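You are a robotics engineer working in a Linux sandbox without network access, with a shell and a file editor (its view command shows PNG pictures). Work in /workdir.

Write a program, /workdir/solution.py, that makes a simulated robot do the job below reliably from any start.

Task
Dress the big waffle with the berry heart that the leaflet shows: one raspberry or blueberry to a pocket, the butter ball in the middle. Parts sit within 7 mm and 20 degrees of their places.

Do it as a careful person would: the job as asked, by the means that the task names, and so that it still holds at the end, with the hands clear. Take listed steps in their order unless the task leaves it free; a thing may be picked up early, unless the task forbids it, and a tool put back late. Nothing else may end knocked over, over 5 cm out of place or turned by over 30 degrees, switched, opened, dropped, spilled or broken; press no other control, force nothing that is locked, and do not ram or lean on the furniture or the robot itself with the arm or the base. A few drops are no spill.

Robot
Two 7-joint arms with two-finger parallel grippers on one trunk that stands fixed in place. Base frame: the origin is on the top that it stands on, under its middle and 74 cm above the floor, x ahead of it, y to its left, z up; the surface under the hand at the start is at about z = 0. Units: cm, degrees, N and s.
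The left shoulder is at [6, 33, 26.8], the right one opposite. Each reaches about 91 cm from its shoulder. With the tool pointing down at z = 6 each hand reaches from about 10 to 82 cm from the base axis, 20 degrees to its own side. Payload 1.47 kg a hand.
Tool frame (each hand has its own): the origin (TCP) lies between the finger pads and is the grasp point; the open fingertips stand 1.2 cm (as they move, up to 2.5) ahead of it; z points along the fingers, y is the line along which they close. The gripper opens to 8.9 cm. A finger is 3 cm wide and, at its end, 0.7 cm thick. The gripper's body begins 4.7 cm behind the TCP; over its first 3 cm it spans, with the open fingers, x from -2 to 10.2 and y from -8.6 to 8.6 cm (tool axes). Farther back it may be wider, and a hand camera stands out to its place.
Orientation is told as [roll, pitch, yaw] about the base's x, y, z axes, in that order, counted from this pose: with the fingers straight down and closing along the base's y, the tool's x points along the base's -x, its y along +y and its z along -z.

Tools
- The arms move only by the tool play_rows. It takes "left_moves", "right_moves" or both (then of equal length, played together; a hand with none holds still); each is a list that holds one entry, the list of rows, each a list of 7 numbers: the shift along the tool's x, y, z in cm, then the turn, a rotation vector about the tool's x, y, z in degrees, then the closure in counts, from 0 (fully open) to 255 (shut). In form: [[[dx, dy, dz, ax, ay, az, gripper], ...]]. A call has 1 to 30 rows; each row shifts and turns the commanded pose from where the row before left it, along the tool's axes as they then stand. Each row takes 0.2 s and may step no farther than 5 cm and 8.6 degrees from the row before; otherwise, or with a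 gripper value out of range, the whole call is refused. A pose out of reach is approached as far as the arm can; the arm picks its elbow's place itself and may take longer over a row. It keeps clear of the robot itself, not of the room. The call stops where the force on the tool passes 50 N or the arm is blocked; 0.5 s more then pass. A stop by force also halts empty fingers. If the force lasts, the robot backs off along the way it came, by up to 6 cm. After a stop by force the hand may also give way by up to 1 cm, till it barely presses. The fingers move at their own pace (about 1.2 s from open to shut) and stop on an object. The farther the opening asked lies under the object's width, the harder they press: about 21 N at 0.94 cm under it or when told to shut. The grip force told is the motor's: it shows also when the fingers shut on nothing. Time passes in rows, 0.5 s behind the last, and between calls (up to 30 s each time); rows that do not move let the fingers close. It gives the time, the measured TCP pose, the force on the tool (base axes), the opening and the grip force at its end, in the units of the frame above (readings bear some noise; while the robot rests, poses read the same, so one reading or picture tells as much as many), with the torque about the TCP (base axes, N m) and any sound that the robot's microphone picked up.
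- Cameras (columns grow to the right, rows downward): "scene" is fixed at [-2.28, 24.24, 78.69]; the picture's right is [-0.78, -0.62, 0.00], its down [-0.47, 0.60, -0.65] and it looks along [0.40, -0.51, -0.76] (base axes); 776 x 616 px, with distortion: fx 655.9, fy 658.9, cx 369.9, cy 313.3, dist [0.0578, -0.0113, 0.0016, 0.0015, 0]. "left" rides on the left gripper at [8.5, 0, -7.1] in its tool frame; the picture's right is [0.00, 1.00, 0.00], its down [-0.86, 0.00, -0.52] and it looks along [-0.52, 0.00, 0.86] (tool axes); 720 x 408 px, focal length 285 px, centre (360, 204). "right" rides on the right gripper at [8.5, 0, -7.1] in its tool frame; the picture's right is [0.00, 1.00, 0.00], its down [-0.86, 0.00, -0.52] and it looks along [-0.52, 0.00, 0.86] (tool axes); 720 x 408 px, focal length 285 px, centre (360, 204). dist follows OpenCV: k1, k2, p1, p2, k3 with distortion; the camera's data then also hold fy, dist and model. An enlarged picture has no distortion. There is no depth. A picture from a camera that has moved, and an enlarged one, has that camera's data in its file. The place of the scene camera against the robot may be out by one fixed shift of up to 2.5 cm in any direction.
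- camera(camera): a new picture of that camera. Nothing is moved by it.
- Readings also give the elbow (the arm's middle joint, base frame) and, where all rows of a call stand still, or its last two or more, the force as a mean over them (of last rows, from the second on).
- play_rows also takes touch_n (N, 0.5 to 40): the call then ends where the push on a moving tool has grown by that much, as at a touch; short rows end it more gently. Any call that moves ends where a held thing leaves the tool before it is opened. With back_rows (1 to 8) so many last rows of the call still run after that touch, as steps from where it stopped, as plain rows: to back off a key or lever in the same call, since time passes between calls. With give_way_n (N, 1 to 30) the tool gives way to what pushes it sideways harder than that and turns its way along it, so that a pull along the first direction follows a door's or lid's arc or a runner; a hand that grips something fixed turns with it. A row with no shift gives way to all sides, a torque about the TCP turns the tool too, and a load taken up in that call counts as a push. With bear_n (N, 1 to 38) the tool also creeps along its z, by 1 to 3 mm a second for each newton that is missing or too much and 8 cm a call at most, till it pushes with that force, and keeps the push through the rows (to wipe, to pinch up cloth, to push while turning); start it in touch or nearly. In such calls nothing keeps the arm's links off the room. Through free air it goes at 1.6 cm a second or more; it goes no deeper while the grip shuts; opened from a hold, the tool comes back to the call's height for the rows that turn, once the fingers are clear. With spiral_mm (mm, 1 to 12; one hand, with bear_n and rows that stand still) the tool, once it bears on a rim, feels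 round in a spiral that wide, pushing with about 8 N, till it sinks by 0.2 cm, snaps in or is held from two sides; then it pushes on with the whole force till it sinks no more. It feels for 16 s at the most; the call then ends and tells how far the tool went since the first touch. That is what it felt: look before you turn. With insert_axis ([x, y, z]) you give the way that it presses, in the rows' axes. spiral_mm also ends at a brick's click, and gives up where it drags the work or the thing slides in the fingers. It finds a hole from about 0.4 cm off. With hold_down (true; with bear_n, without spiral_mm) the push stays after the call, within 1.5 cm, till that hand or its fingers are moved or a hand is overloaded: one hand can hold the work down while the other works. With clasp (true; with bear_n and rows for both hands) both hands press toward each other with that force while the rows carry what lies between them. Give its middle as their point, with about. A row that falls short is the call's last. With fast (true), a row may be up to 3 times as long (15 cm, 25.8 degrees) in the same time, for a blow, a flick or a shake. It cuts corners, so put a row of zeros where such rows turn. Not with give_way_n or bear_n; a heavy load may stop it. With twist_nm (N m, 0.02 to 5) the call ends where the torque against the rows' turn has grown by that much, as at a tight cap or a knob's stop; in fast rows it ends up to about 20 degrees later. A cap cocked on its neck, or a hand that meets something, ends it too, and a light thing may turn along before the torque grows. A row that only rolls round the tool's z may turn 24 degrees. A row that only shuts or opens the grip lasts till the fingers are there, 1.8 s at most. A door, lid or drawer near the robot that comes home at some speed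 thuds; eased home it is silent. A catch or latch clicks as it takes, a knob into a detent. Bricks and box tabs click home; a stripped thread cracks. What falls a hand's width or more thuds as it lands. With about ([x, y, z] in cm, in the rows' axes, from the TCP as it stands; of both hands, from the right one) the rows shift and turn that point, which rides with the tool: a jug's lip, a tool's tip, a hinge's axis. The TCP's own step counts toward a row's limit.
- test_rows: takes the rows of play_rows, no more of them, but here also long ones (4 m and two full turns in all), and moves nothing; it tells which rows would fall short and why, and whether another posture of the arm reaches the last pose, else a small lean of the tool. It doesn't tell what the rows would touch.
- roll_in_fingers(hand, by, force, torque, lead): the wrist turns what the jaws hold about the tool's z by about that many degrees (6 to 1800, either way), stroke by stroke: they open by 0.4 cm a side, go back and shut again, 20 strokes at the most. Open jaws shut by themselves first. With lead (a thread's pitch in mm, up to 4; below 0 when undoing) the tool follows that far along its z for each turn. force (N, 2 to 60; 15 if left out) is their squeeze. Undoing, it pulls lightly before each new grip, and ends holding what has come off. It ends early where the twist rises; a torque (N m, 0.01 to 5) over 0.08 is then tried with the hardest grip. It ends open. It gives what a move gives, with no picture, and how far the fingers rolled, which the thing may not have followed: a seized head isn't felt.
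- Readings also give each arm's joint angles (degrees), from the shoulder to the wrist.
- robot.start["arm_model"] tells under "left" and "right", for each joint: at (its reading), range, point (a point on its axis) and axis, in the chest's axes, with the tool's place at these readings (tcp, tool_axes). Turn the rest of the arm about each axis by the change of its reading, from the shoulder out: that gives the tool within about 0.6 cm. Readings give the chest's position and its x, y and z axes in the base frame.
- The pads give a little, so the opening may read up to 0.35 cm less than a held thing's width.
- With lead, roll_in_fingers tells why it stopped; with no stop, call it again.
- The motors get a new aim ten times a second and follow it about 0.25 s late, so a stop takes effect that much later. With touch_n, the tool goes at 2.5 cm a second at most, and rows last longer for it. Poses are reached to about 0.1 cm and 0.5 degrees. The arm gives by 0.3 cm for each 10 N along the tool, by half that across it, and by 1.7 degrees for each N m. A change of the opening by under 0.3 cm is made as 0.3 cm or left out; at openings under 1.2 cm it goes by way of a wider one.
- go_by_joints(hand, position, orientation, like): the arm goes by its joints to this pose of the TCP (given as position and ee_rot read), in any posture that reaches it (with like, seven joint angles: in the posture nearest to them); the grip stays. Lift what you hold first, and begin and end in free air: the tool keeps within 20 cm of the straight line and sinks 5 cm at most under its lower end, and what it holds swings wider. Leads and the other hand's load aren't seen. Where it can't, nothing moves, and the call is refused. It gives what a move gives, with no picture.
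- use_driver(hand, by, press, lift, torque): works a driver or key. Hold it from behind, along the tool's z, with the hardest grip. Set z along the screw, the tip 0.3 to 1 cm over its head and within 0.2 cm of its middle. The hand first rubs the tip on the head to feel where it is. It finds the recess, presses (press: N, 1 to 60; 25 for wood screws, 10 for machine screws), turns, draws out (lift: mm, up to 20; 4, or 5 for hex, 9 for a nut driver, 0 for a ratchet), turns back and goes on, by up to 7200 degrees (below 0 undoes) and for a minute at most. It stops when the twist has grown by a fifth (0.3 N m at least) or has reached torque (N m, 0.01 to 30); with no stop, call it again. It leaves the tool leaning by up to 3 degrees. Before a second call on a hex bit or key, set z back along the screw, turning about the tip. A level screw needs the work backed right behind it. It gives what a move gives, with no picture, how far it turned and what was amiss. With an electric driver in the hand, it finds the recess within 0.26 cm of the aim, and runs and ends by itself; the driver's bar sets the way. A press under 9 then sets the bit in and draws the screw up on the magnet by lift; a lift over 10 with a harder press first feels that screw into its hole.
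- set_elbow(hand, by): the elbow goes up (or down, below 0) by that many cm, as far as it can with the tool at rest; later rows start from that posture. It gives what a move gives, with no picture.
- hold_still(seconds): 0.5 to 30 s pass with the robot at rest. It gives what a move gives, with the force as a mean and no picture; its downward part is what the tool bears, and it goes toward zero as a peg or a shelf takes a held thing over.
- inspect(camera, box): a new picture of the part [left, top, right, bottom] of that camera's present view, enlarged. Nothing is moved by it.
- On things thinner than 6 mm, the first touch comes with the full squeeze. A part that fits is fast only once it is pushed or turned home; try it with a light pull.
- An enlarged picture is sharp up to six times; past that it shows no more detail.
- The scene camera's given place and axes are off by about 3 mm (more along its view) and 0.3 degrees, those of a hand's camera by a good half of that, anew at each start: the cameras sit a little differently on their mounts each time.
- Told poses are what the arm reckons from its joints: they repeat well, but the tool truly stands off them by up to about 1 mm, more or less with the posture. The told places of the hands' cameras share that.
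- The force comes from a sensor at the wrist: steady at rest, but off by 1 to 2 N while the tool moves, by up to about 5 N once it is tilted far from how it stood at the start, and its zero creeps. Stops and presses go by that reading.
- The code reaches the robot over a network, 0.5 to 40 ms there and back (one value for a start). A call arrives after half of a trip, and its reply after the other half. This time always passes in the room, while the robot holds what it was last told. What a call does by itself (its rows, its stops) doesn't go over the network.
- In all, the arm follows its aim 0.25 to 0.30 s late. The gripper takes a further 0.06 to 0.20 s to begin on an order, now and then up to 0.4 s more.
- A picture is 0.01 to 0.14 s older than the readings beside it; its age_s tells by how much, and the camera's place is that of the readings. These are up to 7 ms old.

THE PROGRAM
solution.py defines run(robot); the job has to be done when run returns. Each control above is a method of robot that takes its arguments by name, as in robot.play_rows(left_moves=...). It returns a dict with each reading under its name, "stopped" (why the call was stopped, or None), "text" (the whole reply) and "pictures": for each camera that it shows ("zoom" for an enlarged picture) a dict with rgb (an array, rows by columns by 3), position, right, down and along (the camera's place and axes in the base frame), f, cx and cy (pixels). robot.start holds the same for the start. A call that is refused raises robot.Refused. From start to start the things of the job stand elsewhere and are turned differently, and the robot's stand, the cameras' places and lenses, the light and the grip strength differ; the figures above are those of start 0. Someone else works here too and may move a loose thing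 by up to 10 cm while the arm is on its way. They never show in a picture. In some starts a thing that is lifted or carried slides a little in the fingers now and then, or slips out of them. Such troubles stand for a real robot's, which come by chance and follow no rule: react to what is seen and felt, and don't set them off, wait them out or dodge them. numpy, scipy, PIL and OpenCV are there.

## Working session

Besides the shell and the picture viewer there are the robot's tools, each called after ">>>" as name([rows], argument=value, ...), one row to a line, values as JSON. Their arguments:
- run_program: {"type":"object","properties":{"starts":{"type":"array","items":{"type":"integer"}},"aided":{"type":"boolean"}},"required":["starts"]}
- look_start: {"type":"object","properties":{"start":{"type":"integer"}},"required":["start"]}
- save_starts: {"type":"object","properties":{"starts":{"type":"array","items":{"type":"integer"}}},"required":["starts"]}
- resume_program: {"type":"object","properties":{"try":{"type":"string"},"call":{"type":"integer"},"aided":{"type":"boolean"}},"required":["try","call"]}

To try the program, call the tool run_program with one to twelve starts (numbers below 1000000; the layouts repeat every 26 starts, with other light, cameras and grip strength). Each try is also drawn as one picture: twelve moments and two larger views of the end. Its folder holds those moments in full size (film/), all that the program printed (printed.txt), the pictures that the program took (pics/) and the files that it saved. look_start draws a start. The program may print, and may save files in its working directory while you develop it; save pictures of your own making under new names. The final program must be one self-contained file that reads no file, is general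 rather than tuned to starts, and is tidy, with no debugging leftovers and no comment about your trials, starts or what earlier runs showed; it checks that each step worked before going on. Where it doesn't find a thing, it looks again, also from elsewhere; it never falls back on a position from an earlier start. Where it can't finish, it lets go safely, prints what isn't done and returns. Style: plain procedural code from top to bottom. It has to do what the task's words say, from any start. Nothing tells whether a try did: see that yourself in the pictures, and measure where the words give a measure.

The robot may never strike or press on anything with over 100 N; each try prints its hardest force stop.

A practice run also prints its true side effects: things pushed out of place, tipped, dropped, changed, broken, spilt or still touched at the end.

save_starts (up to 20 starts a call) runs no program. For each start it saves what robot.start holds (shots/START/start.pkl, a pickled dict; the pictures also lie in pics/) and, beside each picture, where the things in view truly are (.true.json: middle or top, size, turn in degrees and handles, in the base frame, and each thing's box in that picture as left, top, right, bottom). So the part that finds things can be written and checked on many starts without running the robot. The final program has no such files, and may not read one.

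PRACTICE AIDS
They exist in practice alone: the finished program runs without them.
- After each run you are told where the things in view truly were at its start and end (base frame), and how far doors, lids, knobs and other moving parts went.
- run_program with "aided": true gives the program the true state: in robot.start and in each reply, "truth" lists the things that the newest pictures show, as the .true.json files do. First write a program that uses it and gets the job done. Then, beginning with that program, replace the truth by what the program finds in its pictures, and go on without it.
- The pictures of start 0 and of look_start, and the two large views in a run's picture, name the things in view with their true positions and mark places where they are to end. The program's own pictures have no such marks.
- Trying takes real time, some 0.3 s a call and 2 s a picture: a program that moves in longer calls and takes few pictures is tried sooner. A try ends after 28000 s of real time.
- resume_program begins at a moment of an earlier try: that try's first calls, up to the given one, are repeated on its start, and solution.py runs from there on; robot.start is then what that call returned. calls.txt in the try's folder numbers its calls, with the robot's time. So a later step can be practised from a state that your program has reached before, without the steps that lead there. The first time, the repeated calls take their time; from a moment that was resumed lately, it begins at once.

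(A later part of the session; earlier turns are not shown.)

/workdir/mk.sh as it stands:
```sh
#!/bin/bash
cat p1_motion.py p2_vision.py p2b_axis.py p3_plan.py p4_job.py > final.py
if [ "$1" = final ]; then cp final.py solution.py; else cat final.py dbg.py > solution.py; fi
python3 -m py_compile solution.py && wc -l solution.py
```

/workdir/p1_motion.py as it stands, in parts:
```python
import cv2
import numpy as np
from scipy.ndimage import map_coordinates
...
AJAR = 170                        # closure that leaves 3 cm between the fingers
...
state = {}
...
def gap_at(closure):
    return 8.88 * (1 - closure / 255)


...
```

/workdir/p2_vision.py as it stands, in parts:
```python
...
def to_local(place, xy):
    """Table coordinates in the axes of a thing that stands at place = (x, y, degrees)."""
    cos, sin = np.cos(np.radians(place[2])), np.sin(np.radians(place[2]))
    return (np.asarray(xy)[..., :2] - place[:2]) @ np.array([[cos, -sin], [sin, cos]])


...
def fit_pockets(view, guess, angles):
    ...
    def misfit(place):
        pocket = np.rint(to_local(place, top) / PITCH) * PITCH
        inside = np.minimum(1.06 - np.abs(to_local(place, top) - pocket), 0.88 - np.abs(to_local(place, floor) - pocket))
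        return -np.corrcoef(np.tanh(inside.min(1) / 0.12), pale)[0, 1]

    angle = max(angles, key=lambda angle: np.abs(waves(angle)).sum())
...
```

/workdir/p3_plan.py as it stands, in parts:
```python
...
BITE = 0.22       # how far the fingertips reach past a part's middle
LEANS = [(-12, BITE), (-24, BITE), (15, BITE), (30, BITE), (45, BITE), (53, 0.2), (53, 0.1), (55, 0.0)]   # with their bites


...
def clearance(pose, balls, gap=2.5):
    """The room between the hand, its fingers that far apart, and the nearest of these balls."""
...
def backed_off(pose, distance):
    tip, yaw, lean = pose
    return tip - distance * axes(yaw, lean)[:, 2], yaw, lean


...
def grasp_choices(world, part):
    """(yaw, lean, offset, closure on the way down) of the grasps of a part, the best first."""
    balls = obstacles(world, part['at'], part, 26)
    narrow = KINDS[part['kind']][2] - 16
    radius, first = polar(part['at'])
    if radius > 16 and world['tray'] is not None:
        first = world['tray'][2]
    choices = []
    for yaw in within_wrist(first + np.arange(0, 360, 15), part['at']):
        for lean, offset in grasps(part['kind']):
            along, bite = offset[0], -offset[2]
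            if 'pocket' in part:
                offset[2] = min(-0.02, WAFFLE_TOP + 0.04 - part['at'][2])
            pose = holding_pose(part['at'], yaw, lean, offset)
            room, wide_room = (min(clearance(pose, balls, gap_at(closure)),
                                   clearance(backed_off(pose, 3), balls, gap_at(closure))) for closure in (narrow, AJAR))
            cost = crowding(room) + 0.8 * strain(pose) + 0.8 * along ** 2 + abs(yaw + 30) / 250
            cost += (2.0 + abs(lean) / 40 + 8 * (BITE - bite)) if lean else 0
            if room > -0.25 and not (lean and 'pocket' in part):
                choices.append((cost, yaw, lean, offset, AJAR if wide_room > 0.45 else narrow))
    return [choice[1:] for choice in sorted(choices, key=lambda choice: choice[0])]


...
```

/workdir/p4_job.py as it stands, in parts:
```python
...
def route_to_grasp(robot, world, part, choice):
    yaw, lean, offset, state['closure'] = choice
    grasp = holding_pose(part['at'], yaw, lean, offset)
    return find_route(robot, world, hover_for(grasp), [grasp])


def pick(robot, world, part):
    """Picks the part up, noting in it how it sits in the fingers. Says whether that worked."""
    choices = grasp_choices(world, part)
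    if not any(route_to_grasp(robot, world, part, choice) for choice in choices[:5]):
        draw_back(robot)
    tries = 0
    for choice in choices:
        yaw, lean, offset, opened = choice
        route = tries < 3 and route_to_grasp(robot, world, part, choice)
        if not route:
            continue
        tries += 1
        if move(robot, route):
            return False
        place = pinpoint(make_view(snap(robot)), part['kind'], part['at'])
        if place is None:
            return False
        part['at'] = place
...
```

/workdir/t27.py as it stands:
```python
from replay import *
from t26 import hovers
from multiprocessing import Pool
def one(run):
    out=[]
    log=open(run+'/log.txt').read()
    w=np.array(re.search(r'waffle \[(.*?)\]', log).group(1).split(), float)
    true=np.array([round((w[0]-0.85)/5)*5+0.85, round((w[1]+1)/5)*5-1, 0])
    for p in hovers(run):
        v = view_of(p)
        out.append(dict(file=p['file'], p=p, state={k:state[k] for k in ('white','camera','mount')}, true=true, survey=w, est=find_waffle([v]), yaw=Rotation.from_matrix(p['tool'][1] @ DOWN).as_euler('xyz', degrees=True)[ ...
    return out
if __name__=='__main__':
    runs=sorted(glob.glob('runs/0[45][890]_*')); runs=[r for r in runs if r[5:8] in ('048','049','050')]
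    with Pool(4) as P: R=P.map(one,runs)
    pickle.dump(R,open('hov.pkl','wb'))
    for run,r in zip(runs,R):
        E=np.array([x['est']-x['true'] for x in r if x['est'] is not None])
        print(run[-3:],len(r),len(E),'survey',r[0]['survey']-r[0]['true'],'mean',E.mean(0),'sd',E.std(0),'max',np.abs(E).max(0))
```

```bash
cd /workdir && python3 - <<'E'
def sub(f, a, b=''):
    s = open(f).read(); assert s.count(a) == 1, (f, a, s.count(a)); open(f, 'w').write(s.replace(a, b))
sub('p1_motion.py', "import cv2\n", '''"""Dresses the big waffle with the leaflet's berry heart, using the right hand and its camera.

The hand looks over the table, then takes the parts one by one with a light grip and lowers each
into its pocket. Whenever a step does not go as planned, and at the end, it looks everything over anew.
"""
import cv2
''')
sub('p2_vision.py', """        inside = np.minimum(1.06 - np.abs(to_local(place, top) - pocket), 0.88 - np.abs(to_local(place, floor) - pocket))
""", """        inside = np.minimum(1.06 - np.abs(to_local(place, top) - pocket),
                            0.88 - np.abs(to_local(place, floor) - pocket))
""")
sub('p3_plan.py', """LEANS = [(-12, BITE), (-24, BITE), (15, BITE), (30, BITE), (45, BITE), (53, 0.2), (53, 0.1), (55, 0.0)]   # with their bites
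""", """# Leans, with their bites, for parts that the upright hand cannot get at.
LEANS = [(-12, BITE), (-24, BITE), (15, BITE), (30, BITE), (45, BITE), (53, 0.2), (53, 0.1), (55, 0.0)]
""")
sub('p3_plan.py', """            room, wide_room = (min(clearance(pose, balls, gap_at(closure)),
                                   clearance(backed_off(pose, 3), balls, gap_at(closure))) for closure in (narrow, AJAR))
""", """            room, wide_room = (min(clearance(pose, balls, gap), clearance(backed_off(pose, 3), balls, gap))
                               for gap in (gap_at(narrow), gap_at(AJAR)))
""")
sub('p4_job.py', """    yaw, lean, offset, state['closure'] = choice
""", """    yaw, lean, offset, opened = choice
    state['closure'] = opened
""")
E
./mk.sh; awk 'length>120' final.py; python3 - <<'E'
import ast,re
s=open('/workdir/final.py').read(); t=ast.parse(s)
names=[n.name for n in t.body if isinstance(n,ast.FunctionDef)]+[x.id for n in t.body if isinstance(n,ast.Assign) for tt in n.targets for x in ast.walk(tt) if isinstance(x,ast.Name)]+[a.asname or a.name for n in t.body if isinstance(n,(ast.Import,ast.ImportFrom)) for a in n.names]
print('unused',[n for n in names if len(re.findall(r'\b'+n+r'\b',s))<2])
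import builtins
used={x.id for x in ast.walk(t) if isinstance(x,ast.Name) and isinstance(x.ctx,ast.Load)}
stored={x.id for x in ast.walk(t) if isinstance(x,ast.Name) and isinstance(x.ctx,ast.Store)}|{a.arg for x in ast.walk(t) if isinstance(x,ast.arguments) for a in x.args+([x.kwarg] if x.kwarg else [])}|{x.name for x in ast.walk(t) if isinstance(x,(ast.FunctionDef,ast.ExceptHandler))}|set(names)
print('undefined',used-stored-set(dir(builtins)))
for f in t.body:
    if isinstance(f,ast.FunctionDef):
        ld={x.id for x in ast.walk(f) if isinstance(x,ast.Name) and isinstance(x.ctx,ast.Load)}
        st={x.id for x in ast.walk(f) if isinstance(x,ast.Name) and isinstance(x.ctx,ast.Store)}|{a.arg for a in f.args.args}
        inner={a.arg for x in ast.walk(f) if isinstance(x,ast.arguments) for a in x.args+([x.kwarg] if x.kwarg else [])}|{x.name for x in ast.walk(f) if isinstance(x,(ast.FunctionDef,ast.ExceptHandler))}
        if st-ld-{'_'}: print(f.name,'unused locals',st-ld-{'_'})
        if ld-st-inner-set(names)-set(dir(builtins)): print(f.name,'unbound',ld-st-inner-set(names)-set(dir(builtins)))
E
python3 t27.py
```

```text
1118 solution.py
unused ['run']
undefined set()
194 17 17 survey [ 0.    0.05 -0.03] mean [0.03 0.04 0.24] sd [0.04 0.04 0.15] max [0.1  0.1  0.51]
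209 17 17 survey [0.03 0.13 0.32] mean [0.01 0.11 0.35] sd [0.06 0.04 0.12] max [0.15 0.2  0.67]
216 16 16 survey [0.02 0.   0.18] mean [0.02 0.03 0.19] sd [0.05 0.02 0.09] max [0.08 0.07 0.43]
222 16 16 survey [-0.05 -0.06 -0.11] mean [-0.05  0.    0.2 ] sd [0.04 0.03 0.11] max [0.12 0.06 0.46]
224 16 16 survey [-0.04  0.    0.18] mean [-0.05  0.01  0.07] sd [0.08 0.05 0.28] max [0.29 0.13 0.89]
225 18 18 survey [-0.03 -0.03  0.15] mean [-0.14  0.   -0.12] sd [0.1  0.06 0.37] max [0.3  0.11 1.21]
226 16 16 survey [-0.01 -0.01  0.15] mean [-0.03  0.02 -0.01] sd [0.03 0.02 0.1 ] max [0.08 0.08 0.18]
227 16 16 survey [-0.07 -0.02 -0.16] mean [-0.05  0.01  0.11] sd [0.04 0.04 0.12] max [0.14 0.08 0.35]
228 16 16 survey [-0.1  -0.18 -0.28] mean [-0.08 -0.1   0.04] sd [0.06 0.05 0.13] max [0.21 0.17 0.35]
229 16 16 survey [-0.07  0.   -0.06] mean [-0.09  0.05  0.25] sd [0.06 0.02 0.15] max [0.17 0.09 0.53]
230 16 16 survey [-0.02 -0.04 -0.15] mean [ 0.   -0.03  0.07] sd [0.06 0.06 0.12] max [0.11 0.17 0.3 ]
231 16 16 survey [ 0.02 -0.24 -0.36] mean [-0.05 -0.16  0.05] sd [0.07 0.04 0.14] max [0.18 0.23 0.29]
232 16 16 survey [-0.06 -0.1  -0.32] mean [ 0.01 -0.06  0.04] sd [0.05 0.03 0.1 ] max [0.11 0.1  0.31]
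233 16 16 survey [-0.02 -0.04 -0.2 ] mean [-0.02 -0.02  0.05] sd [0.07 0.03 0.15] max [0.18 0.09 0.36]
```

>>> run_program(starts=[248])

```text
start 248: the program ran to its end; ended at 614 s after 476 calls; force stops 0; side effects: none; picture: runs/051_start248/film.png
truly, at the start (base frame, cm): raspberry middle [28.8, -15.9, 1.4], turned 96.0 degrees; raspberry middle [34.1, -7.0, 1.4], turned -79.0 degrees; raspberry middle [17.6, -23.8, 1.0], turned 137.0 degrees; blueberry middle [48.8, -23.1, 0.8], turned 68.0 degrees; raspberry middle [11.5, -3.4, 1.0], turned -105.0 degrees; blueberry middle [47.3, -10.8, 1.2], turned -115.0 degrees; raspberry middle [20.2, -13.7, 1.0], turned 127.0 degrees; raspberry middle [50.5, -17.0, 1.4], turned 92.0 degrees; blueberry middle [6.5, -18.4, 0.8], turned 115.0 degrees; butter ball middle [32.4, -15.8, 1.3], turned 95.0 degrees; blueberry middle [30.6, -23.3, 0.8], turned -71.0 degrees; raspberry middle [37.6, -26.6, 1.0], turned 11.0 degrees; raspberry middle [49.6, -7.1, 1.4], turned 17.0 degrees; blueberry middle [26.1, -26.8, 0.8], turned 16.0 degrees; raspberry middle [15.3, -31.4, 1.0], turned -10.0 degrees; raspberry middle [51.9, -11.2, 1.4], turned -114.0 degrees
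truly, at the end (base frame, cm): raspberry middle [41.2, -38.3, 3.4], turned -54.0 degrees; raspberry middle [35.8, -46.4, 3.4], turned -180.0 degrees; raspberry middle [38.5, -46.5, 3.4], turned 87.0 degrees; blueberry middle [38.5, -43.7, 3.2], turned 101.0 degrees; raspberry middle [38.5, -35.7, 3.4], turned 133.0 degrees; blueberry middle [33.2, -41.0, 3.2], turned -85.0 degrees; raspberry middle [38.5, -41.0, 3.4], turned -53.0 degrees; raspberry middle [33.1, -38.3, 3.4], turned 138.0 degrees; blueberry middle [38.5, -38.3, 3.2], turned 132.0 degrees; butter ball middle [35.9, -41.0, 3.3], turned 124.0 degrees; blueberry middle [35.9, -43.7, 3.2], turned -126.0 degrees; raspberry middle [35.8, -35.6, 3.4], turned 103.0 degrees; raspberry middle [33.2, -43.7, 3.4], turned 110.0 degrees; blueberry middle [35.9, -38.3, 3.2], turned 134.0 degrees; raspberry middle [41.2, -43.7, 3.4], turned -166.0 degrees; raspberry middle [30.5, -41.0, 3.4], turned -113.0 degrees
{'WORLD': 3, 'SET ': 3}
[]
END t=614 real 688 []
```

```bash
cd /workdir && ./mk.sh final && cp solution.py bak2/final_v1.py && ls runs/051_start248 && grep -n "print\|open(" solution.py
```

```text
1040 solution.py
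calls.txt
film
film.png
log.pkl
log.txt
pics
printed.txt
solution.py
zooms.pkl
160:                print('The arm keeps its posture:', refusal)
1018:        print('A move was refused:', refusal)
1028:        print('Not done: the waffle was not found, and nothing was moved.')
1040:        print(f'Not done: no {kind} sits in the pocket {away} ahead and {left} left of the middle.')
```

>>> run_program(starts=[260,262,263,264,265,266,267,269,270,271,273,275])

```text
start 260: the program ran to its end; ended at 551 s after 416 calls; force stops 0; side effects: none; picture: runs/052_start260/film.png
truly, at the start (base frame, cm): raspberry middle [30.7, -9.3, 1.4], turned -169.0 degrees; raspberry middle [36.4, -7.5, 1.4], turned 130.0 degrees; raspberry middle [43.9, -12.8, 1.4], turned -148.0 degrees; blueberry middle [47.8, -25.8, 0.8], turned 51.0 degrees; raspberry middle [19.2, -30.5, 1.0], turned 38.0 degrees; blueberry middle [11.4, -0.7, 0.8], turned 92.0 degrees; raspberry middle [37.4, -25.5, 1.0], turned 162.0 degrees; raspberry middle [50.5, -31.7, 1.0], turned 103.0 degrees; blueberry middle [30.1, -15.8, 1.2], turned 19.0 degrees; butter ball middle [50.1, -8.4, 1.3], turned 136.0 degrees; blueberry middle [41.4, -25.2, 0.8], turned 12.0 degrees; raspberry middle [26.2, -17.5, 1.4], turned 85.0 degrees; raspberry middle [16.9, -9.0, 1.0], turned 85.0 degrees; blueberry middle [40.3, -12.3, 1.2], turned -44.0 degrees; raspberry middle [30.2, -24.3, 1.0], turned 12.0 degrees; raspberry middle [50.5, -12.8, 1.4], turned -162.0 degrees
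truly, at the end (base frame, cm): raspberry middle [35.9, -35.6, 3.4], turned -142.0 degrees; raspberry middle [35.9, -46.4, 3.4], turned 130.0 degrees; raspberry middle [33.2, -38.2, 3.4], turned -117.0 degrees; blueberry middle [33.0, -41.0, 3.2], turned -102.0 degrees; raspberry middle [38.5, -35.5, 3.4], turned 142.0 degrees; blueberry middle [35.7, -43.7, 3.2], turned -45.0 degrees; raspberry middle [38.5, -46.4, 3.4], turned 100.0 degrees; raspberry middle [33.2, -43.8, 3.4], turned 116.0 degrees; blueberry middle [35.8, -38.2, 3.2], turned 138.0 degrees; butter ball middle [35.8, -41.0, 3.3], turned 146.0 degrees; blueberry middle [38.6, -38.3, 3.2], turned -143.0 degrees; raspberry middle [38.5, -41.0, 3.4], turned 178.0 degrees; raspberry middle [41.3, -43.7, 3.4], turned 112.0 degrees; blueberry middle [38.4, -43.7, 3.2], turned 166.0 degrees; raspberry middle [41.3, -38.3, 3.4], turned 38.0 degrees; raspberry middle [30.4, -41.1, 3.4], turned 18.0 degrees

start 262: the program ran to its end; ended at 513 s after 413 calls; force stops 0; side effects: none; picture: runs/052_start262/film.png
truly, at the start (base frame, cm): raspberry middle [35.0, -14.0, 1.0], turned -152.0 degrees; raspberry middle [40.2, -6.0, 1.4], turned -115.0 degrees; raspberry middle [34.1, -4.5, 1.4], turned -30.0 degrees; blueberry middle [40.2, 1.0, 1.2], turned -23.0 degrees; raspberry middle [26.9, -6.1, 1.4], turned -104.0 degrees; blueberry middle [50.5, 1.4, 1.2], turned -105.0 degrees; raspberry middle [14.7, -13.3, 1.0], turned 118.0 degrees; raspberry middle [51.1, -23.3, 1.0], turned -69.0 degrees; blueberry middle [8.0, -11.4, 0.8], turned -150.0 degrees; butter ball middle [52.1, -8.0, 1.3], turned -162.0 degrees; blueberry middle [44.4, -5.3, 1.2], turned -70.0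 degrees; raspberry middle [18.0, -23.4, 1.0], turned 117.0 degrees; raspberry middle [46.8, -15.5, 1.0], turned -58.0 degrees; blueberry middle [30.1, -2.6, 1.2], turned -31.0 degrees; raspberry middle [19.5, -13.6, 1.0], turned 12.0 degrees; plunger middle [51.5, -49.8, 8.9], turned 0.0 degrees
truly, at the end (base frame, cm): raspberry middle [35.9, -25.6, 3.4], turned -120.0 degrees; raspberry middle [33.2, -28.3, 3.4], turned -83.0 degrees; raspberry middle [35.9, -36.4, 3.4], turned 0.0 degrees; blueberry middle [38.6, -33.7, 3.2], turned 6.0 degrees; raspberry middle [38.6, -36.3, 3.4], turned 2.0 degrees; blueberry middle [33.3, -31.0, 3.2], turned -118.0 degrees; raspberry middle [41.3, -28.3, 3.4], turned 147.0 degrees; raspberry middle [30.4, -31.0, 3.4], turned 110.0 degrees; blueberry middle [35.9, -28.3, 3.2], turned -45.0 degrees; butter ball middle [35.9, -31.0, 3.3], turned -158.0 degrees; blueberry middle [38.6, -28.3, 3.2], turned -35.0 degrees; raspberry middle [38.6, -31.0, 3.4], turned 123.0 degrees; raspberry middle [33.2, -33.6, 3.4], turned -29.0 degrees; blueberry middle [35.9, -33.7, 3.2], turned -90.0 degrees; raspberry middle [38.5, -25.7, 3.4], turned 25.0 degrees; raspberry middle [41.3, -33.7, 3.4], turned 40.0 degrees

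start 263: the program ran to its end; ended at 569 s after 461 calls; force stops 0; side effects: none; picture: runs/052_start263/film.png
truly, at the start (base frame, cm): raspberry middle [47.7, -11.0, 1.0], turned -99.0 degrees; raspberry middle [49.2, -5.3, 1.4], turned 15.0 degrees; blueberry middle [18.7, -0.9, 0.8], turned -79.0 degrees; raspberry middle [42.6, -16.8, 1.0], turned -165.0 degrees; blueberry middle [37.6, -6.5, 1.2], turned -12.0 degrees; raspberry middle [4.3, -15.7, 1.0], turned 150.0 degrees; raspberry middle [50.8, -1.4, 1.4], turned -69.0 degrees; blueberry middle [37.0, -16.1, 0.8], turned 164.0 degrees; butter ball middle [15.4, -13.1, 0.9], turned -24.0 degrees; raspberry middle [44.0, 1.6, 1.4], turned 137.0 degrees; raspberry middle [43.1, -13.2, 1.0], turned 177.0 degrees; blueberry middle [9.6, -0.8, 0.8], turned 41.0 degrees; raspberry middle [33.0, -5.9, 1.4], turned -48.0 degrees; raspberry middle [30.0, -13.0, 1.0], turned 98.0 degrees; plunger middle [51.5, -49.8, 8.9], turned 0.0 degrees; big waffle middle [35.8, -31.0, 1.9], turned -90.0 degrees
truly, at the end (base frame, cm): raspberry middle [35.8, -36.4, 3.4], turned 173.0 degrees; raspberry middle [33.2, -28.3, 3.4], turned 44.0 degrees; raspberry middle [41.3, -28.2, 3.4], turned -139.0 degrees; blueberry middle [38.5, -28.3, 3.2], turned -47.0 degrees; raspberry middle [38.5, -36.5, 3.4], turned 122.0 degrees; blueberry middle [33.3, -31.0, 3.2], turned -12.0 degrees; raspberry middle [38.6, -30.9, 3.4], turned 165.0 degrees; raspberry middle [30.5, -31.0, 3.4], turned -70.0 degrees; blueberry middle [38.6, -33.6, 3.2], turned -180.0 degrees; butter ball middle [35.9, -31.0, 3.3], turned 4.0 degrees; blueberry middle [35.9, -28.3, 3.2], turned 149.0 degrees; raspberry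 middle [33.2, -33.7, 3.4], turned 168.0 degrees; raspberry middle [35.9, -25.6, 3.4], turned -152.0 degrees; blueberry middle [35.8, -33.7, 3.2], turned -92.0 degrees; raspberry middle [38.6, -25.6, 3.4], turned -108.0 degrees; raspberry middle [41.3, -33.6, 3.4], turned 128.0 degrees

start 264: the program ran to its end; ended at 556 s after 433 calls; force stops 0; side effects: none; picture: runs/052_start264/film.png
truly, at the start (base frame, cm): raspberry middle [44.0, -6.4, 1.4], turned -88.0 degrees; raspberry middle [33.4, -23.9, 1.0], turned -3.0 degrees; raspberry middle [20.7, -33.0, 1.0], turned 71.0 degrees; blueberry middle [40.0, -24.8, 0.8], turned 134.0 degrees; raspberry middle [14.4, -13.3, 1.0], turned 117.0 degrees; blueberry middle [48.2, -6.1, 1.2], turned 112.0 degrees; raspberry middle [39.4, -14.9, 1.4], turned 56.0 degrees; raspberry middle [39.0, -11.0, 1.4], turned -170.0 degrees; butter ball middle [46.5, -12.7, 1.3], turned 111.0 degrees; blueberry middle [46.8, -18.1, 1.2], turned -92.0 degrees; raspberry middle [50.6, -26.8, 1.0], turned 4.0 degrees; raspberry middle [24.5, -23.9, 1.0], turned -159.0 degrees; blueberry middle [19.5, -38.2, 0.8], turned 89.0 degrees; raspberry middle [51.3, -15.0, 1.4], turned 117.0 degrees; raspberry middle [45.9, -24.7, 1.0], turned -93.0 degrees; mini mould middle [50.3, 0.4, 0.7], turned -90.0 degrees
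truly, at the end (base frame, cm): raspberry middle [33.1, -43.7, 3.4], turned -1.0 degrees; raspberry middle [41.1, -43.8, 3.4], turned -151.0 degrees; raspberry middle [38.5, -35.6, 3.4], turned 13.0 degrees; blueberry middle [38.5, -38.3, 3.2], turned 164.0 degrees; raspberry middle [41.3, -38.3, 3.4], turned 144.0 degrees; blueberry middle [33.1, -41.0, 3.2], turned 23.0 degrees; raspberry middle [38.5, -46.3, 3.4], turned 163.0 degrees; raspberry middle [35.8, -35.6, 3.4], turned -144.0 degrees; blueberry middle [35.8, -38.4, 3.2], turned 135.0 degrees; butter ball middle [35.8, -41.0, 3.3], turned 144.0 degrees; blueberry middle [38.6, -43.8, 3.2], turned -177.0 degrees; raspberry middle [33.1, -38.3, 3.4], turned 19.0 degrees; raspberry middle [38.6, -41.0, 3.4], turned -129.0 degrees; blueberry middle [35.8, -43.7, 3.2], turned 58.0 degrees; raspberry middle [30.5, -41.1, 3.4], turned 114.0 degrees; raspberry middle [35.8, -46.5, 3.4], turned -64.0 degrees

start 265: the program ran to its end; ended at 576 s after 459 calls; force stops 0; side effects: none; picture: runs/052_start265/film.png
truly, at the start (base frame, cm): raspberry middle [36.8, -26.0, 1.0], turned -150.0 degrees; raspberry middle [18.1, -28.4, 1.0], turned 24.0 degrees; raspberry middle [21.3, -10.3, 1.0], turned 65.0 degrees; blueberry middle [27.1, -23.1, 0.8], turned 114.0 degrees; raspberry middle [41.2, -8.7, 1.4], turned 14.0 degrees; blueberry middle [51.9, -23.7, 0.8], turned -162.0 degrees; raspberry middle [45.5, -9.2, 1.4], turned -107.0 degrees; raspberry middle [17.9, -17.5, 1.0], turned -31.0 degrees; blueberry middle [47.5, -25.6, 0.8], turned 166.0 degrees; butter ball middle [39.6, -21.5, 0.9], turned 17.0 degrees; blueberry middle [12.4, -17.5, 0.8], turned -79.0 degrees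; raspberry middle [33.5, -21.7, 1.0], turned -33.0 degrees; raspberry middle [50.7, -16.3, 1.4], turned -7.0 degrees; blueberry middle [46.2, -15.1, 1.2], turned 95.0 degrees; raspberry middle [8.0, -15.9, 1.0], turned -97.0 degrees; raspberry middle [29.3, -7.2, 1.4], turned -115.0 degrees
truly, at the end (base frame, cm): raspberry middle [35.8, -35.7, 3.4], turned -137.0 degrees; raspberry middle [38.4, -35.6, 3.4], turned -47.0 degrees; raspberry middle [41.2, -43.6, 3.4], turned -115.0 degrees; blueberry middle [35.8, -43.7, 3.2], turned 55.0 degrees; raspberry middle [33.1, -38.3, 3.4], turned -48.0 degrees; blueberry middle [33.1, -41.0, 3.2], turned -145.0 degrees; raspberry middle [33.2, -43.8, 3.4], turned -75.0 degrees; raspberry middle [41.2, -38.3, 3.4], turned 2.0 degrees; blueberry middle [38.4, -38.2, 3.2], turned 15.0 degrees; butter ball middle [35.8, -41.0, 3.3], turned 19.0 degrees; blueberry middle [35.8, -38.3, 3.2], turned 43.0 degrees; raspberry middle [38.5, -46.4, 3.4], turned -32.0 degrees; raspberry middle [30.5, -41.0, 3.4], turned 5.0 degrees; blueberry middle [38.5, -43.7, 3.2], turned 121.0 degrees; raspberry middle [38.6, -40.9, 3.4], turned -70.0 degrees; raspberry middle [35.8, -46.4, 3.4], turned -26.0 degrees

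start 266: the program ran to its end; ended at 601 s after 474 calls; force stops 0; side effects: none; picture: runs/052_start266/film.png
truly, at the start (base frame, cm): raspberry middle [29.8, -21.7, 1.0], turned 175.0 degrees; raspberry middle [28.0, -25.4, 1.0], turned 100.0 degrees; raspberry middle [51.4, -1.5, 1.0], turned -147.0 degrees; blueberry middle [9.9, -10.5, 0.8], turned -154.0 degrees; raspberry middle [32.4, -26.1, 1.0], turned -90.0 degrees; blueberry middle [15.9, -29.6, 0.8], turned -110.0 degrees; raspberry middle [46.9, -5.9, 1.4], turned -75.0 degrees; raspberry middle [13.9, -21.4, 1.0], turned -110.0 degrees; blueberry middle [7.6, -20.6, 0.8], turned -131.0 degrees; butter ball middle [23.2, -22.7, 0.9], turned 65.0 degrees; blueberry middle [40.0, -9.4, 1.2], turned 107.0 degrees; raspberry middle [45.5, -14.4, 1.4], turned -85.0 degrees; raspberry middle [29.8, -8.5, 1.4], turned 116.0 degrees; blueberry middle [43.3, -5.9, 1.2], turned 178.0 degrees; raspberry middle [23.8, -16.7, 1.4], turned -173.0 degrees; raspberry middle [46.2, -36.2, 1.0], turned -56.0 degrees
truly, at the end (base frame, cm): raspberry middle [36.3, -43.7, 3.4], turned -108.0 degrees; raspberry middle [33.6, -41.0, 3.4], turned 130.0 degrees; raspberry middle [25.5, -41.0, 3.4], turned -109.0 degrees; blueberry middle [30.8, -38.4, 3.2], turned -52.0 degrees; raspberry middle [33.5, -35.6, 3.4], turned -1.0 degrees; blueberry middle [30.8, -43.8, 3.2], turned -175.0 degrees; raspberry middle [28.2, -43.7, 3.4], turned -45.0 degrees; raspberry middle [33.7, -46.5, 3.4], turned -173.0 degrees; blueberry middle [33.6, -38.3, 3.2], turned -106.0 degrees; butter ball middle [30.9, -41.0, 3.3], turned 65.0 degrees; blueberry middle [33.6, -43.7, 3.2], turned -41.0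 degrees; raspberry middle [28.1, -38.3, 3.4], turned 6.0 degrees; raspberry middle [30.9, -35.6, 3.4], turned 144.0 degrees; blueberry middle [28.2, -41.0, 3.2], turned 87.0 degrees; raspberry middle [36.1, -38.3, 3.4], turned 70.0 degrees; raspberry middle [30.9, -46.5, 3.4], turned -129.0 degrees

start 267: the program ran to its end; ended at 688 s after 549 calls; force stops 0; side effects: none; picture: runs/052_start267/film.png
truly, at the start (base frame, cm): raspberry middle [50.6, 2.7, 1.4], turned -97.0 degrees; raspberry middle [11.1, 5.2, 1.0], turned -126.0 degrees; raspberry middle [13.9, -22.8, 1.0], turned -35.0 degrees; blueberry middle [20.6, -21.8, 0.8], turned -83.0 degrees; raspberry middle [19.2, -26.6, 1.0], turned -96.0 degrees; blueberry middle [23.5, -5.0, 1.2], turned -39.0 degrees; raspberry middle [43.8, -13.6, 1.0], turned -158.0 degrees; raspberry middle [4.1, -20.8, 1.0], turned -134.0 degrees; blueberry middle [50.2, -7.0, 1.2], turned 73.0 degrees; butter ball middle [6.4, -10.8, 0.9], turned 106.0 degrees; blueberry middle [22.7, -16.5, 0.8], turned -148.0 degrees; raspberry middle [15.3, 3.6, 1.0], turned 18.0 degrees; blueberry middle [28.9, 3.1, 1.2], turned 101.0 degrees; raspberry middle [37.4, -14.1, 1.0], turned 90.0 degrees; raspberry middle [46.2, 2.2, 1.4], turned 9.0 degrees; plunger middle [51.5, -49.8, 8.9], turned 0.0 degrees
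truly, at the end (base frame, cm): raspberry middle [30.5, -31.0, 3.4], turned 72.0 degrees; raspberry middle [35.9, -36.5, 3.4], turned -96.0 degrees; raspberry middle [41.3, -33.6, 3.4], turned 6.0 degrees; blueberry middle [35.8, -33.5, 3.2], turned 31.0 degrees; raspberry middle [38.6, -30.9, 3.4], turned -67.0 degrees; blueberry middle [38.6, -28.3, 3.2], turned -34.0 degrees; raspberry middle [33.1, -28.4, 3.4], turned 143.0 degrees; raspberry middle [38.5, -25.5, 3.4], turned 38.0 degrees; blueberry middle [33.2, -30.9, 3.2], turned 136.0 degrees; butter ball middle [35.8, -31.0, 3.3], turned 122.0 degrees; blueberry middle [35.8, -28.2, 3.2], turned -26.0 degrees; raspberry middle [35.9, -25.6, 3.4], turned 48.0 degrees; raspberry middle [41.1, -28.3, 3.4], turned 1.0 degrees; blueberry middle [38.5, -33.7, 3.2], turned -152.0 degrees; raspberry middle [38.5, -36.4, 3.4], turned 29.0 degrees; raspberry middle [33.2, -33.7, 3.4], turned 8.0 degrees

start 269: the program ran to its end; ended at 602 s after 519 calls; force stops 0; side effects: none; picture: runs/052_start269/film.png
truly, at the start (base frame, cm): raspberry middle [21.7, -18.4, 1.0], turned -155.0 degrees; raspberry middle [36.3, -21.0, 1.0], turned 131.0 degrees; raspberry middle [1.5, -21.8, 1.0], turned 100.0 degrees; blueberry middle [10.9, -10.9, 0.8], turned -6.0 degrees; raspberry middle [31.6, -20.6, 1.0], turned -159.0 degrees; blueberry middle [44.8, -2.2, 1.2], turned -86.0 degrees; raspberry middle [24.2, -10.3, 1.4], turned -127.0 degrees; raspberry middle [46.9, -6.1, 1.4], turned -18.0 degrees; blueberry middle [37.0, -4.8, 1.2], turned -26.0 degrees; butter ball middle [46.1, -18.6, 0.9], turned 149.0 degrees; blueberry middle [41.3, -17.3, 0.8], turned 103.0 degrees;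 raspberry middle [31.7, -7.1, 1.4], turned 122.0 degrees; raspberry middle [41.6, -10.2, 1.4], turned -34.0 degrees; blueberry middle [2.3, -7.9, 0.8], turned 70.0 degrees; raspberry middle [7.6, -19.8, 1.0], turned -98.0 degrees; raspberry middle [33.4, -12.7, 1.4], turned -176.0 degrees
truly, at the end (base frame, cm): raspberry middle [33.5, -36.0, 3.4], turned -125.0 degrees; raspberry middle [30.8, -30.6, 3.4], turned 161.0 degrees; raspberry middle [33.4, -41.3, 3.4], turned -141.0 degrees; blueberry middle [30.8, -33.2, 3.2], turned 96.0 degrees; raspberry middle [36.2, -38.7, 3.4], turned 50.0 degrees; blueberry middle [28.1, -35.9, 3.2], turned -85.0 degrees; raspberry middle [33.4, -30.6, 3.4], turned 171.0 degrees; raspberry middle [25.5, -35.9, 3.4], turned -18.0 degrees; blueberry middle [33.5, -38.8, 3.2], turned -1.0 degrees; butter ball middle [30.8, -36.0, 3.3], turned 160.0 degrees; blueberry middle [33.5, -33.3, 3.2], turned -72.0 degrees; raspberry middle [28.1, -33.4, 3.4], turned 60.0 degrees; raspberry middle [28.1, -38.7, 3.4], turned -2.0 degrees; blueberry middle [30.8, -38.7, 3.2], turned 22.0 degrees; raspberry middle [36.2, -33.4, 3.4], turned -36.0 degrees; raspberry middle [30.9, -41.4, 3.4], turned -85.0 degrees

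start 270: the program ran to its end; ended at 550 s after 430 calls; force stops 0; side effects: none; picture: runs/052_start270/film.png
truly, at the start (base frame, cm): raspberry middle [50.2, -31.2, 1.0], turned 173.0 degrees; raspberry middle [48.4, -14.2, 1.4], turned 30.0 degrees; raspberry middle [42.1, -26.3, 1.0], turned 29.0 degrees; blueberry middle [35.0, -25.0, 0.8], turned 3.0 degrees; raspberry middle [24.7, -23.1, 1.0], turned 148.0 degrees; blueberry middle [40.2, -12.5, 1.2], turned 11.0 degrees; raspberry middle [28.8, -6.1, 1.4], turned -176.0 degrees; raspberry middle [35.5, -6.2, 1.4], turned -148.0 degrees; blueberry middle [50.1, -26.8, 0.8], turned -107.0 degrees; butter ball middle [41.4, -5.9, 1.3], turned 0.0 degrees; blueberry middle [29.5, -26.2, 0.8], turned -144.0 degrees; raspberry middle [23.8, -8.4, 1.4], turned -54.0 degrees; raspberry middle [10.5, -23.8, 1.0], turned -165.0 degrees; blueberry middle [21.4, -12.5, 0.8], turned -148.0 degrees; raspberry middle [35.3, -11.8, 1.4], turned 62.0 degrees; raspberry middle [19.9, -30.9, 1.0], turned 42.0 degrees
truly, at the end (base frame, cm): raspberry middle [33.2, -43.7, 3.4], turned -157.0 degrees; raspberry middle [30.5, -41.0, 3.4], turned 61.0 degrees; raspberry middle [35.9, -46.4, 3.4], turned 59.0 degrees; blueberry middle [38.6, -38.3, 3.2], turned 36.0 degrees; raspberry middle [38.6, -41.0, 3.4], turned -180.0 degrees; blueberry middle [38.5, -43.7, 3.2], turned -143.0 degrees; raspberry middle [38.5, -46.3, 3.4], turned -175.0 degrees; raspberry middle [33.2, -38.3, 3.4], turned 122.0 degrees; blueberry middle [33.1, -41.0, 3.2], turned 107.0 degrees; butter ball middle [35.8, -41.0, 3.3], turned 0.0 degrees; blueberry middle [35.8, -38.3, 3.2], turned 157.0 degrees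; raspberry middle [38.5, -35.6, 3.4], turned 36.0 degrees; raspberry middle [41.2, -38.3, 3.4], turned 48.0 degrees; blueberry middle [35.8, -43.7, 3.2], turned -55.0 degrees; raspberry middle [35.8, -35.6, 3.4], turned 92.0 degrees; raspberry middle [41.2, -43.7, 3.4], turned 71.0 degrees

start 271: the program ran to its end; ended at 609 s after 486 calls; force stops 0; side effects: none; picture: runs/052_start271/film.png
truly, at the start (base frame, cm): raspberry middle [25.5, -6.1, 1.4], turned -11.0 degrees; raspberry middle [39.1, -6.4, 1.4], turned -116.0 degrees; raspberry middle [40.3, -2.7, 1.4], turned -2.0 degrees; blueberry middle [26.6, -1.5, 1.2], turned 93.0 degrees; raspberry middle [13.2, -3.1, 1.0], turned 128.0 degrees; blueberry middle [44.9, -2.7, 1.2], turned -54.0 degrees; raspberry middle [14.7, -24.1, 1.0], turned 4.0 degrees; raspberry middle [9.2, -20.4, 1.0], turned -98.0 degrees; blueberry middle [36.6, -21.2, 0.8], turned 80.0 degrees; butter ball middle [40.4, -12.7, 1.3], turned -100.0 degrees; blueberry middle [14.9, -30.8, 0.8], turned 30.0 degrees; raspberry middle [19.8, -3.0, 1.4], turned 39.0 degrees; raspberry middle [0.4, -16.2, 1.0], turned -41.0 degrees; blueberry middle [29.4, -17.9, 0.8], turned -1.0 degrees; raspberry middle [46.5, -25.7, 1.0], turned 26.0 degrees; raspberry middle [40.7, -18.9, 1.0], turned -89.0 degrees
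truly, at the end (base frame, cm): raspberry middle [33.5, -41.4, 3.4], turned -70.0 degrees; raspberry middle [28.1, -38.7, 3.4], turned -84.0 degrees; raspberry middle [25.3, -36.0, 3.4], turned 180.0 degrees; blueberry middle [33.4, -38.7, 3.2], turned 179.0 degrees; raspberry middle [36.1, -38.7, 3.4], turned -80.0 degrees; blueberry middle [28.1, -36.0, 3.2], turned -35.0 degrees; raspberry middle [36.2, -33.3, 3.4], turned 41.0 degrees; raspberry middle [30.8, -30.6, 3.4], turned -72.0 degrees; blueberry middle [30.9, -38.8, 3.2], turned 17.0 degrees; butter ball middle [30.8, -36.0, 3.3], turned -98.0 degrees; blueberry middle [33.6, -33.3, 3.2], turned 146.0 degrees; raspberry middle [33.5, -30.5, 3.4], turned 143.0 degrees; raspberry middle [33.6, -36.0, 3.4], turned -39.0 degrees; blueberry middle [30.9, -33.3, 3.2], turned -59.0 degrees; raspberry middle [28.2, -33.4, 3.4], turned -52.0 degrees; raspberry middle [30.8, -41.4, 3.4], turned -61.0 degrees

start 273: the program ran to its end; ended at 612 s after 483 calls; force stops 0; side effects: none; picture: runs/052_start273/film.png
truly, at the start (base frame, cm): raspberry middle [43.9, -18.7, 1.0], turned 67.0 degrees; raspberry middle [11.9, -22.3, 1.0], turned 141.0 degrees; raspberry middle [32.5, -21.6, 1.0], turned -85.0 degrees; blueberry middle [18.8, -8.6, 1.2], turned -67.0 degrees; raspberry middle [39.3, -8.9, 1.4], turned -119.0 degrees; blueberry middle [37.7, -3.9, 1.2], turned -2.0 degrees; raspberry middle [38.7, -21.8, 1.0], turned 5.0 degrees; blueberry middle [25.3, -1.2, 1.2], turned 108.0 degrees; butter ball middle [46.0, -2.8, 1.3], turned -160.0 degrees; blueberry middle [46.0, -7.8, 1.2], turned 10.0 degrees; raspberry middle [23.2, -9.0, 1.4], turned -168.0 degrees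; raspberry middle [12.4, 6.2, 1.0], turned 15.0 degrees; blueberry middle [36.2, -18.4, 0.8], turned -169.0 degrees; raspberry middle [41.7, -4.6, 1.4], turned 89.0 degrees; raspberry middle [13.2, 0.8, 1.0], turned -55.0 degrees; plunger middle [46.5, -54.8, 8.9], turned 0.0 degrees
truly, at the end (base frame, cm): raspberry middle [28.2, -33.3, 3.4], turned 98.0 degrees; raspberry middle [33.5, -36.1, 3.4], turned 72.0 degrees; raspberry middle [36.2, -33.3, 3.4], turned 3.0 degrees; blueberry middle [30.8, -33.2, 3.2], turned 18.0 degrees; raspberry middle [28.2, -38.7, 3.4], turned -90.0 degrees; blueberry middle [33.6, -38.8, 3.2], turned 30.0 degrees; raspberry middle [33.4, -30.6, 3.4], turned 45.0 degrees; raspberry middle [33.5, -41.3, 3.4], turned 127.0 degrees; blueberry middle [33.5, -33.3, 3.2], turned -163.0 degrees; butter ball middle [30.7, -36.0, 3.3], turned -160.0 degrees; blueberry middle [28.2, -36.0, 3.2], turned 8.0 degrees; raspberry middle [36.1, -38.6, 3.4], turned 40.0 degrees; raspberry middle [30.8, -41.3, 3.4], turned 42.0 degrees; blueberry middle [30.9, -38.7, 3.2], turned 127.0 degrees; raspberry middle [25.5, -36.0, 3.4], turned -62.0 degrees; raspberry middle [30.8, -30.5, 3.4], turned -26.0 degrees

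start 275: the program ran to its end; ended at 583 s after 475 calls; force stops 0; side effects: none; picture: runs/052_start275/film.png
truly, at the start (base frame, cm): raspberry middle [30.8, -13.4, 1.4], turned 141.0 degrees; raspberry middle [34.0, -20.6, 1.0], turned 162.0 degrees; raspberry middle [20.1, -30.9, 1.0], turned -99.0 degrees; blueberry middle [47.5, -7.3, 1.2], turned -125.0 degrees; raspberry middle [52.1, -16.6, 1.4], turned -19.0 degrees; blueberry middle [27.0, -12.4, 1.2], turned -35.0 degrees; raspberry middle [17.3, -35.6, 1.0], turned -12.0 degrees; raspberry middle [34.4, -7.5, 1.4], turned -165.0 degrees; blueberry middle [49.7, -22.7, 0.8], turned 4.0 degrees; butter ball middle [12.7, -15.0, 0.9], turned -147.0 degrees; blueberry middle [50.8, -12.0, 1.2], turned -8.0 degrees; raspberry middle [40.9, -25.4, 1.0], turned -137.0 degrees; raspberry middle [36.3, -25.5, 1.0], turned -142.0 degrees; blueberry middle [46.6, -26.7, 0.8], turned 91.0 degrees; raspberry middle [19.3, -1.2, 1.0], turned 134.0 degrees; raspberry middle [37.5, -11.5, 1.4], turned 64.0 degrees
truly, at the end (base frame, cm): raspberry middle [38.5, -46.4, 3.4], turned 83.0 degrees; raspberry middle [41.2, -43.7, 3.4], turned -108.0 degrees; raspberry middle [38.6, -41.0, 3.4], turned -72.0 degrees; blueberry middle [38.6, -43.6, 3.2], turned -125.0 degrees; raspberry middle [30.5, -41.0, 3.4], turned 179.0 degrees; blueberry middle [35.9, -38.3, 3.2], turned -66.0 degrees; raspberry middle [41.3, -38.4, 3.4], turned -26.0 degrees; raspberry middle [33.2, -43.7, 3.4], turned -165.0 degrees; blueberry middle [38.6, -38.3, 3.2], turned 38.0 degrees; butter ball middle [35.9, -40.9, 3.3], turned -116.0 degrees; blueberry middle [33.2, -41.0, 3.2], turned -6.0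 degrees; raspberry middle [35.9, -46.4, 3.4], turned -108.0 degrees; raspberry middle [38.6, -35.7, 3.4], turned 161.0 degrees; blueberry middle [35.8, -43.8, 3.2], turned 28.0 degrees; raspberry middle [35.9, -35.6, 3.4], turned 135.0 degrees; raspberry middle [33.2, -38.3, 3.4], turned 94.0 degrees
```

View /workdir/runs/052_start267/film.png

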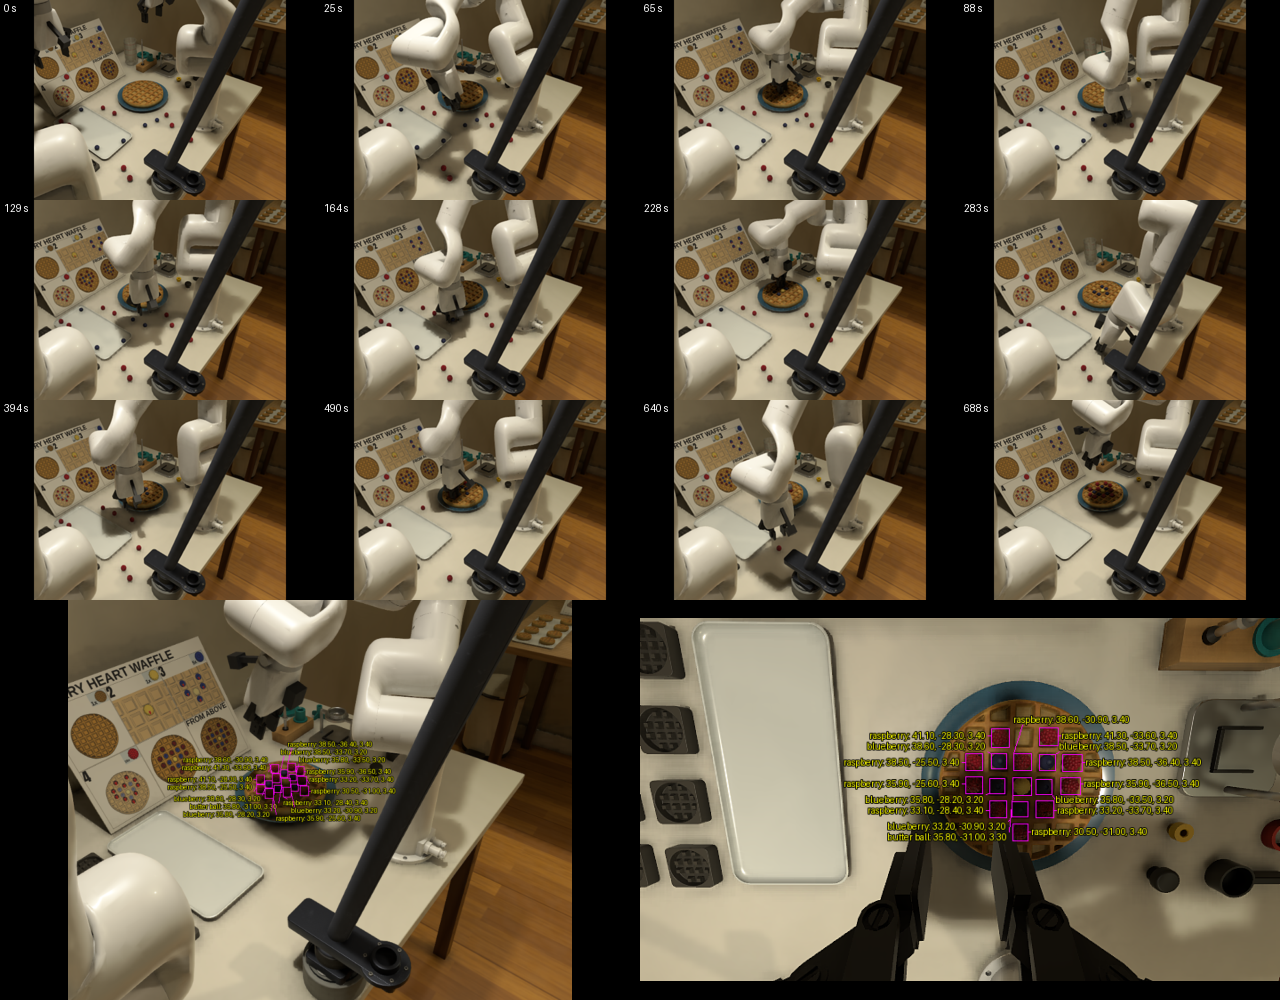

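```bash
cd /workdir; wc -c runs/052*/printed.txt; ls runs/052_start267/film; for r in runs/052*; do echo $r $(grep -c inspect $r/calls.txt) $(grep -c go_by_joints $r/calls.txt) $(grep -c " camera" $r/calls.txt); done; tail -3 runs/052_start267/calls.txt; cat runs/052_start267/pics/$(ls runs/052_start267/pics | grep json | tail -1)
```

```text
0 runs/052_start260/printed.txt
0 runs/052_start262/printed.txt
0 runs/052_start263/printed.txt
0 runs/052_start264/printed.txt
0 runs/052_start265/printed.txt
0 runs/052_start266/printed.txt
0 runs/052_start267/printed.txt
0 runs/052_start269/printed.txt
0 runs/052_start270/printed.txt
0 runs/052_start271/printed.txt
0 runs/052_start273/printed.txt
0 runs/052_start275/printed.txt
0 total
00_0s.png
01_25s.png
02_65s.png
03_88s.png
04_129s.png
05_164s.png
06_228s.png
07_283s.png
08_394s.png
09_490s.png
10_640s.png
11_688s.png
runs/052_start260 16 11 68
runs/052_start262 16 11 67
runs/052_start263 16 10 79
runs/052_start264 16 8 70
runs/052_start265 16 9 79
runs/052_start266 16 9 74
runs/052_start267 16 11 94
runs/052_start269 16 10 77
runs/052_start270 16 8 70
runs/052_start271 16 12 82
runs/052_start273 16 17 80
runs/052_start275 16 12 81
547 685.4 s camera
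548 687.8 s play_rows
549 687.8 s camera
{"position": [39.66, -23.76, 32.03], "right": [0.0019, -1.0, 0.004], "down": [-0.9821, -0.0011, 0.1885], "along": [-0.1885, -0.0043, -0.9821], "f": 285.2, "cx": 360.0, "cy": 204.0, "age_s": 0.101}
```

```bash
cd /workdir && cmp solution.py bak2/final_v1.py && cat > solution.py <<'E'
import numpy as np
HEART = [('butter ball', 0, 0), ('blueberry', 0, 1), ('blueberry', 0, -1), ('blueberry', 1, 1), ('blueberry', 1, -1), ('blueberry', -1, 0),
         ('raspberry', 1, 0), ('raspberry', 2, 1), ('raspberry', 2, -1), ('raspberry', 1, 2), ('raspberry', 1, -2),
         ('raspberry', 0, 2), ('raspberry', 0, -2), ('raspberry', -1, 1), ('raspberry', -1, -1), ('raspberry', -2, 0)]
def run(robot):
    T = robot.camera(camera='right')['truth']
    P = [t for t in T if t['name'] in ('butter ball', 'blueberry', 'raspberry')]
    b = np.array([t for t in P if t['name'] == 'butter ball'][0]['centre'])
    c = np.array([round((b[0] - 0.85) / 5) * 5 + 0.85, round((b[1] + 1) / 5) * 5 - 1])
    d = [min(np.linalg.norm(np.array(t['centre'][:2]) - c - 2.7 * np.array([i, j])) for t in P if t['name'] == k) for k, i, j in HEART]
    print('PROBE parts', len(P), 'worst cm %.2f' % max(d), 'worst tilt', max(t['tilt'] for t in P), [(t['name'], t['centre']) for t in T if 'waffle' in t['name']])
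E
for r in runs/052*; do echo $r $(tail -1 $r/calls.txt); done
```

```text
runs/052_start260 416 550.6 s camera
runs/052_start262 413 513.2 s camera
runs/052_start263 461 568.7 s camera
runs/052_start264 433 556.2 s camera
runs/052_start265 459 575.9 s camera
runs/052_start266 474 600.8 s camera
runs/052_start267 549 687.8 s camera
runs/052_start269 519 601.5 s camera
runs/052_start270 430 550.5 s camera
runs/052_start271 486 609.5 s camera
runs/052_start273 483 612.1 s camera
runs/052_start275 475 582.6 s camera
```

>>> resume_program(try="052_start267", call=549, aided=true)

```text
start 267: the program ran to its end; ended at 688 s after 1 calls; force stops 0; side effects: none; picture: runs/053_start267/film.png
truly, at the start (base frame, cm): raspberry middle [50.6, 2.7, 1.4], turned -97.0 degrees; raspberry middle [11.1, 5.2, 1.0], turned -126.0 degrees; raspberry middle [13.9, -22.8, 1.0], turned -35.0 degrees; blueberry middle [20.6, -21.8, 0.8], turned -83.0 degrees; raspberry middle [19.2, -26.6, 1.0], turned -96.0 degrees; blueberry middle [23.5, -5.0, 1.2], turned -39.0 degrees; raspberry middle [43.8, -13.6, 1.0], turned -158.0 degrees; raspberry middle [4.1, -20.8, 1.0], turned -134.0 degrees; blueberry middle [50.2, -7.0, 1.2], turned 73.0 degrees; butter ball middle [6.4, -10.8, 0.9], turned 106.0 degrees; blueberry middle [22.7, -16.5, 0.8], turned -148.0 degrees; raspberry middle [15.3, 3.6, 1.0], turned 18.0 degrees; blueberry middle [28.9, 3.1, 1.2], turned 101.0 degrees; raspberry middle [37.4, -14.1, 1.0], turned 90.0 degrees; raspberry middle [46.2, 2.2, 1.4], turned 9.0 degrees; plunger middle [51.5, -49.8, 8.9], turned 0.0 degrees
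truly, at the end (base frame, cm): raspberry middle [30.5, -31.0, 3.4], turned 72.0 degrees; raspberry middle [35.9, -36.5, 3.4], turned -96.0 degrees; raspberry middle [41.3, -33.6, 3.4], turned 6.0 degrees; blueberry middle [35.8, -33.5, 3.2], turned 31.0 degrees; raspberry middle [38.6, -30.9, 3.4], turned -67.0 degrees; blueberry middle [38.6, -28.3, 3.2], turned -34.0 degrees; raspberry middle [33.1, -28.4, 3.4], turned 143.0 degrees; raspberry middle [38.5, -25.5, 3.4], turned 38.0 degrees; blueberry middle [33.2, -30.9, 3.2], turned 136.0 degrees; butter ball middle [35.8, -31.0, 3.3], turned 122.0 degrees; blueberry middle [35.8, -28.2, 3.2], turned -26.0 degrees; raspberry middle [35.9, -25.6, 3.4], turned 48.0 degrees; raspberry middle [41.1, -28.3, 3.4], turned 1.0 degrees; blueberry middle [38.5, -33.7, 3.2], turned -152.0 degrees; raspberry middle [38.5, -36.4, 3.4], turned 29.0 degrees; raspberry middle [33.2, -33.7, 3.4], turned 8.0 degrees
PROBE parts 16 worst cm 0.21 worst tilt 0 []
```

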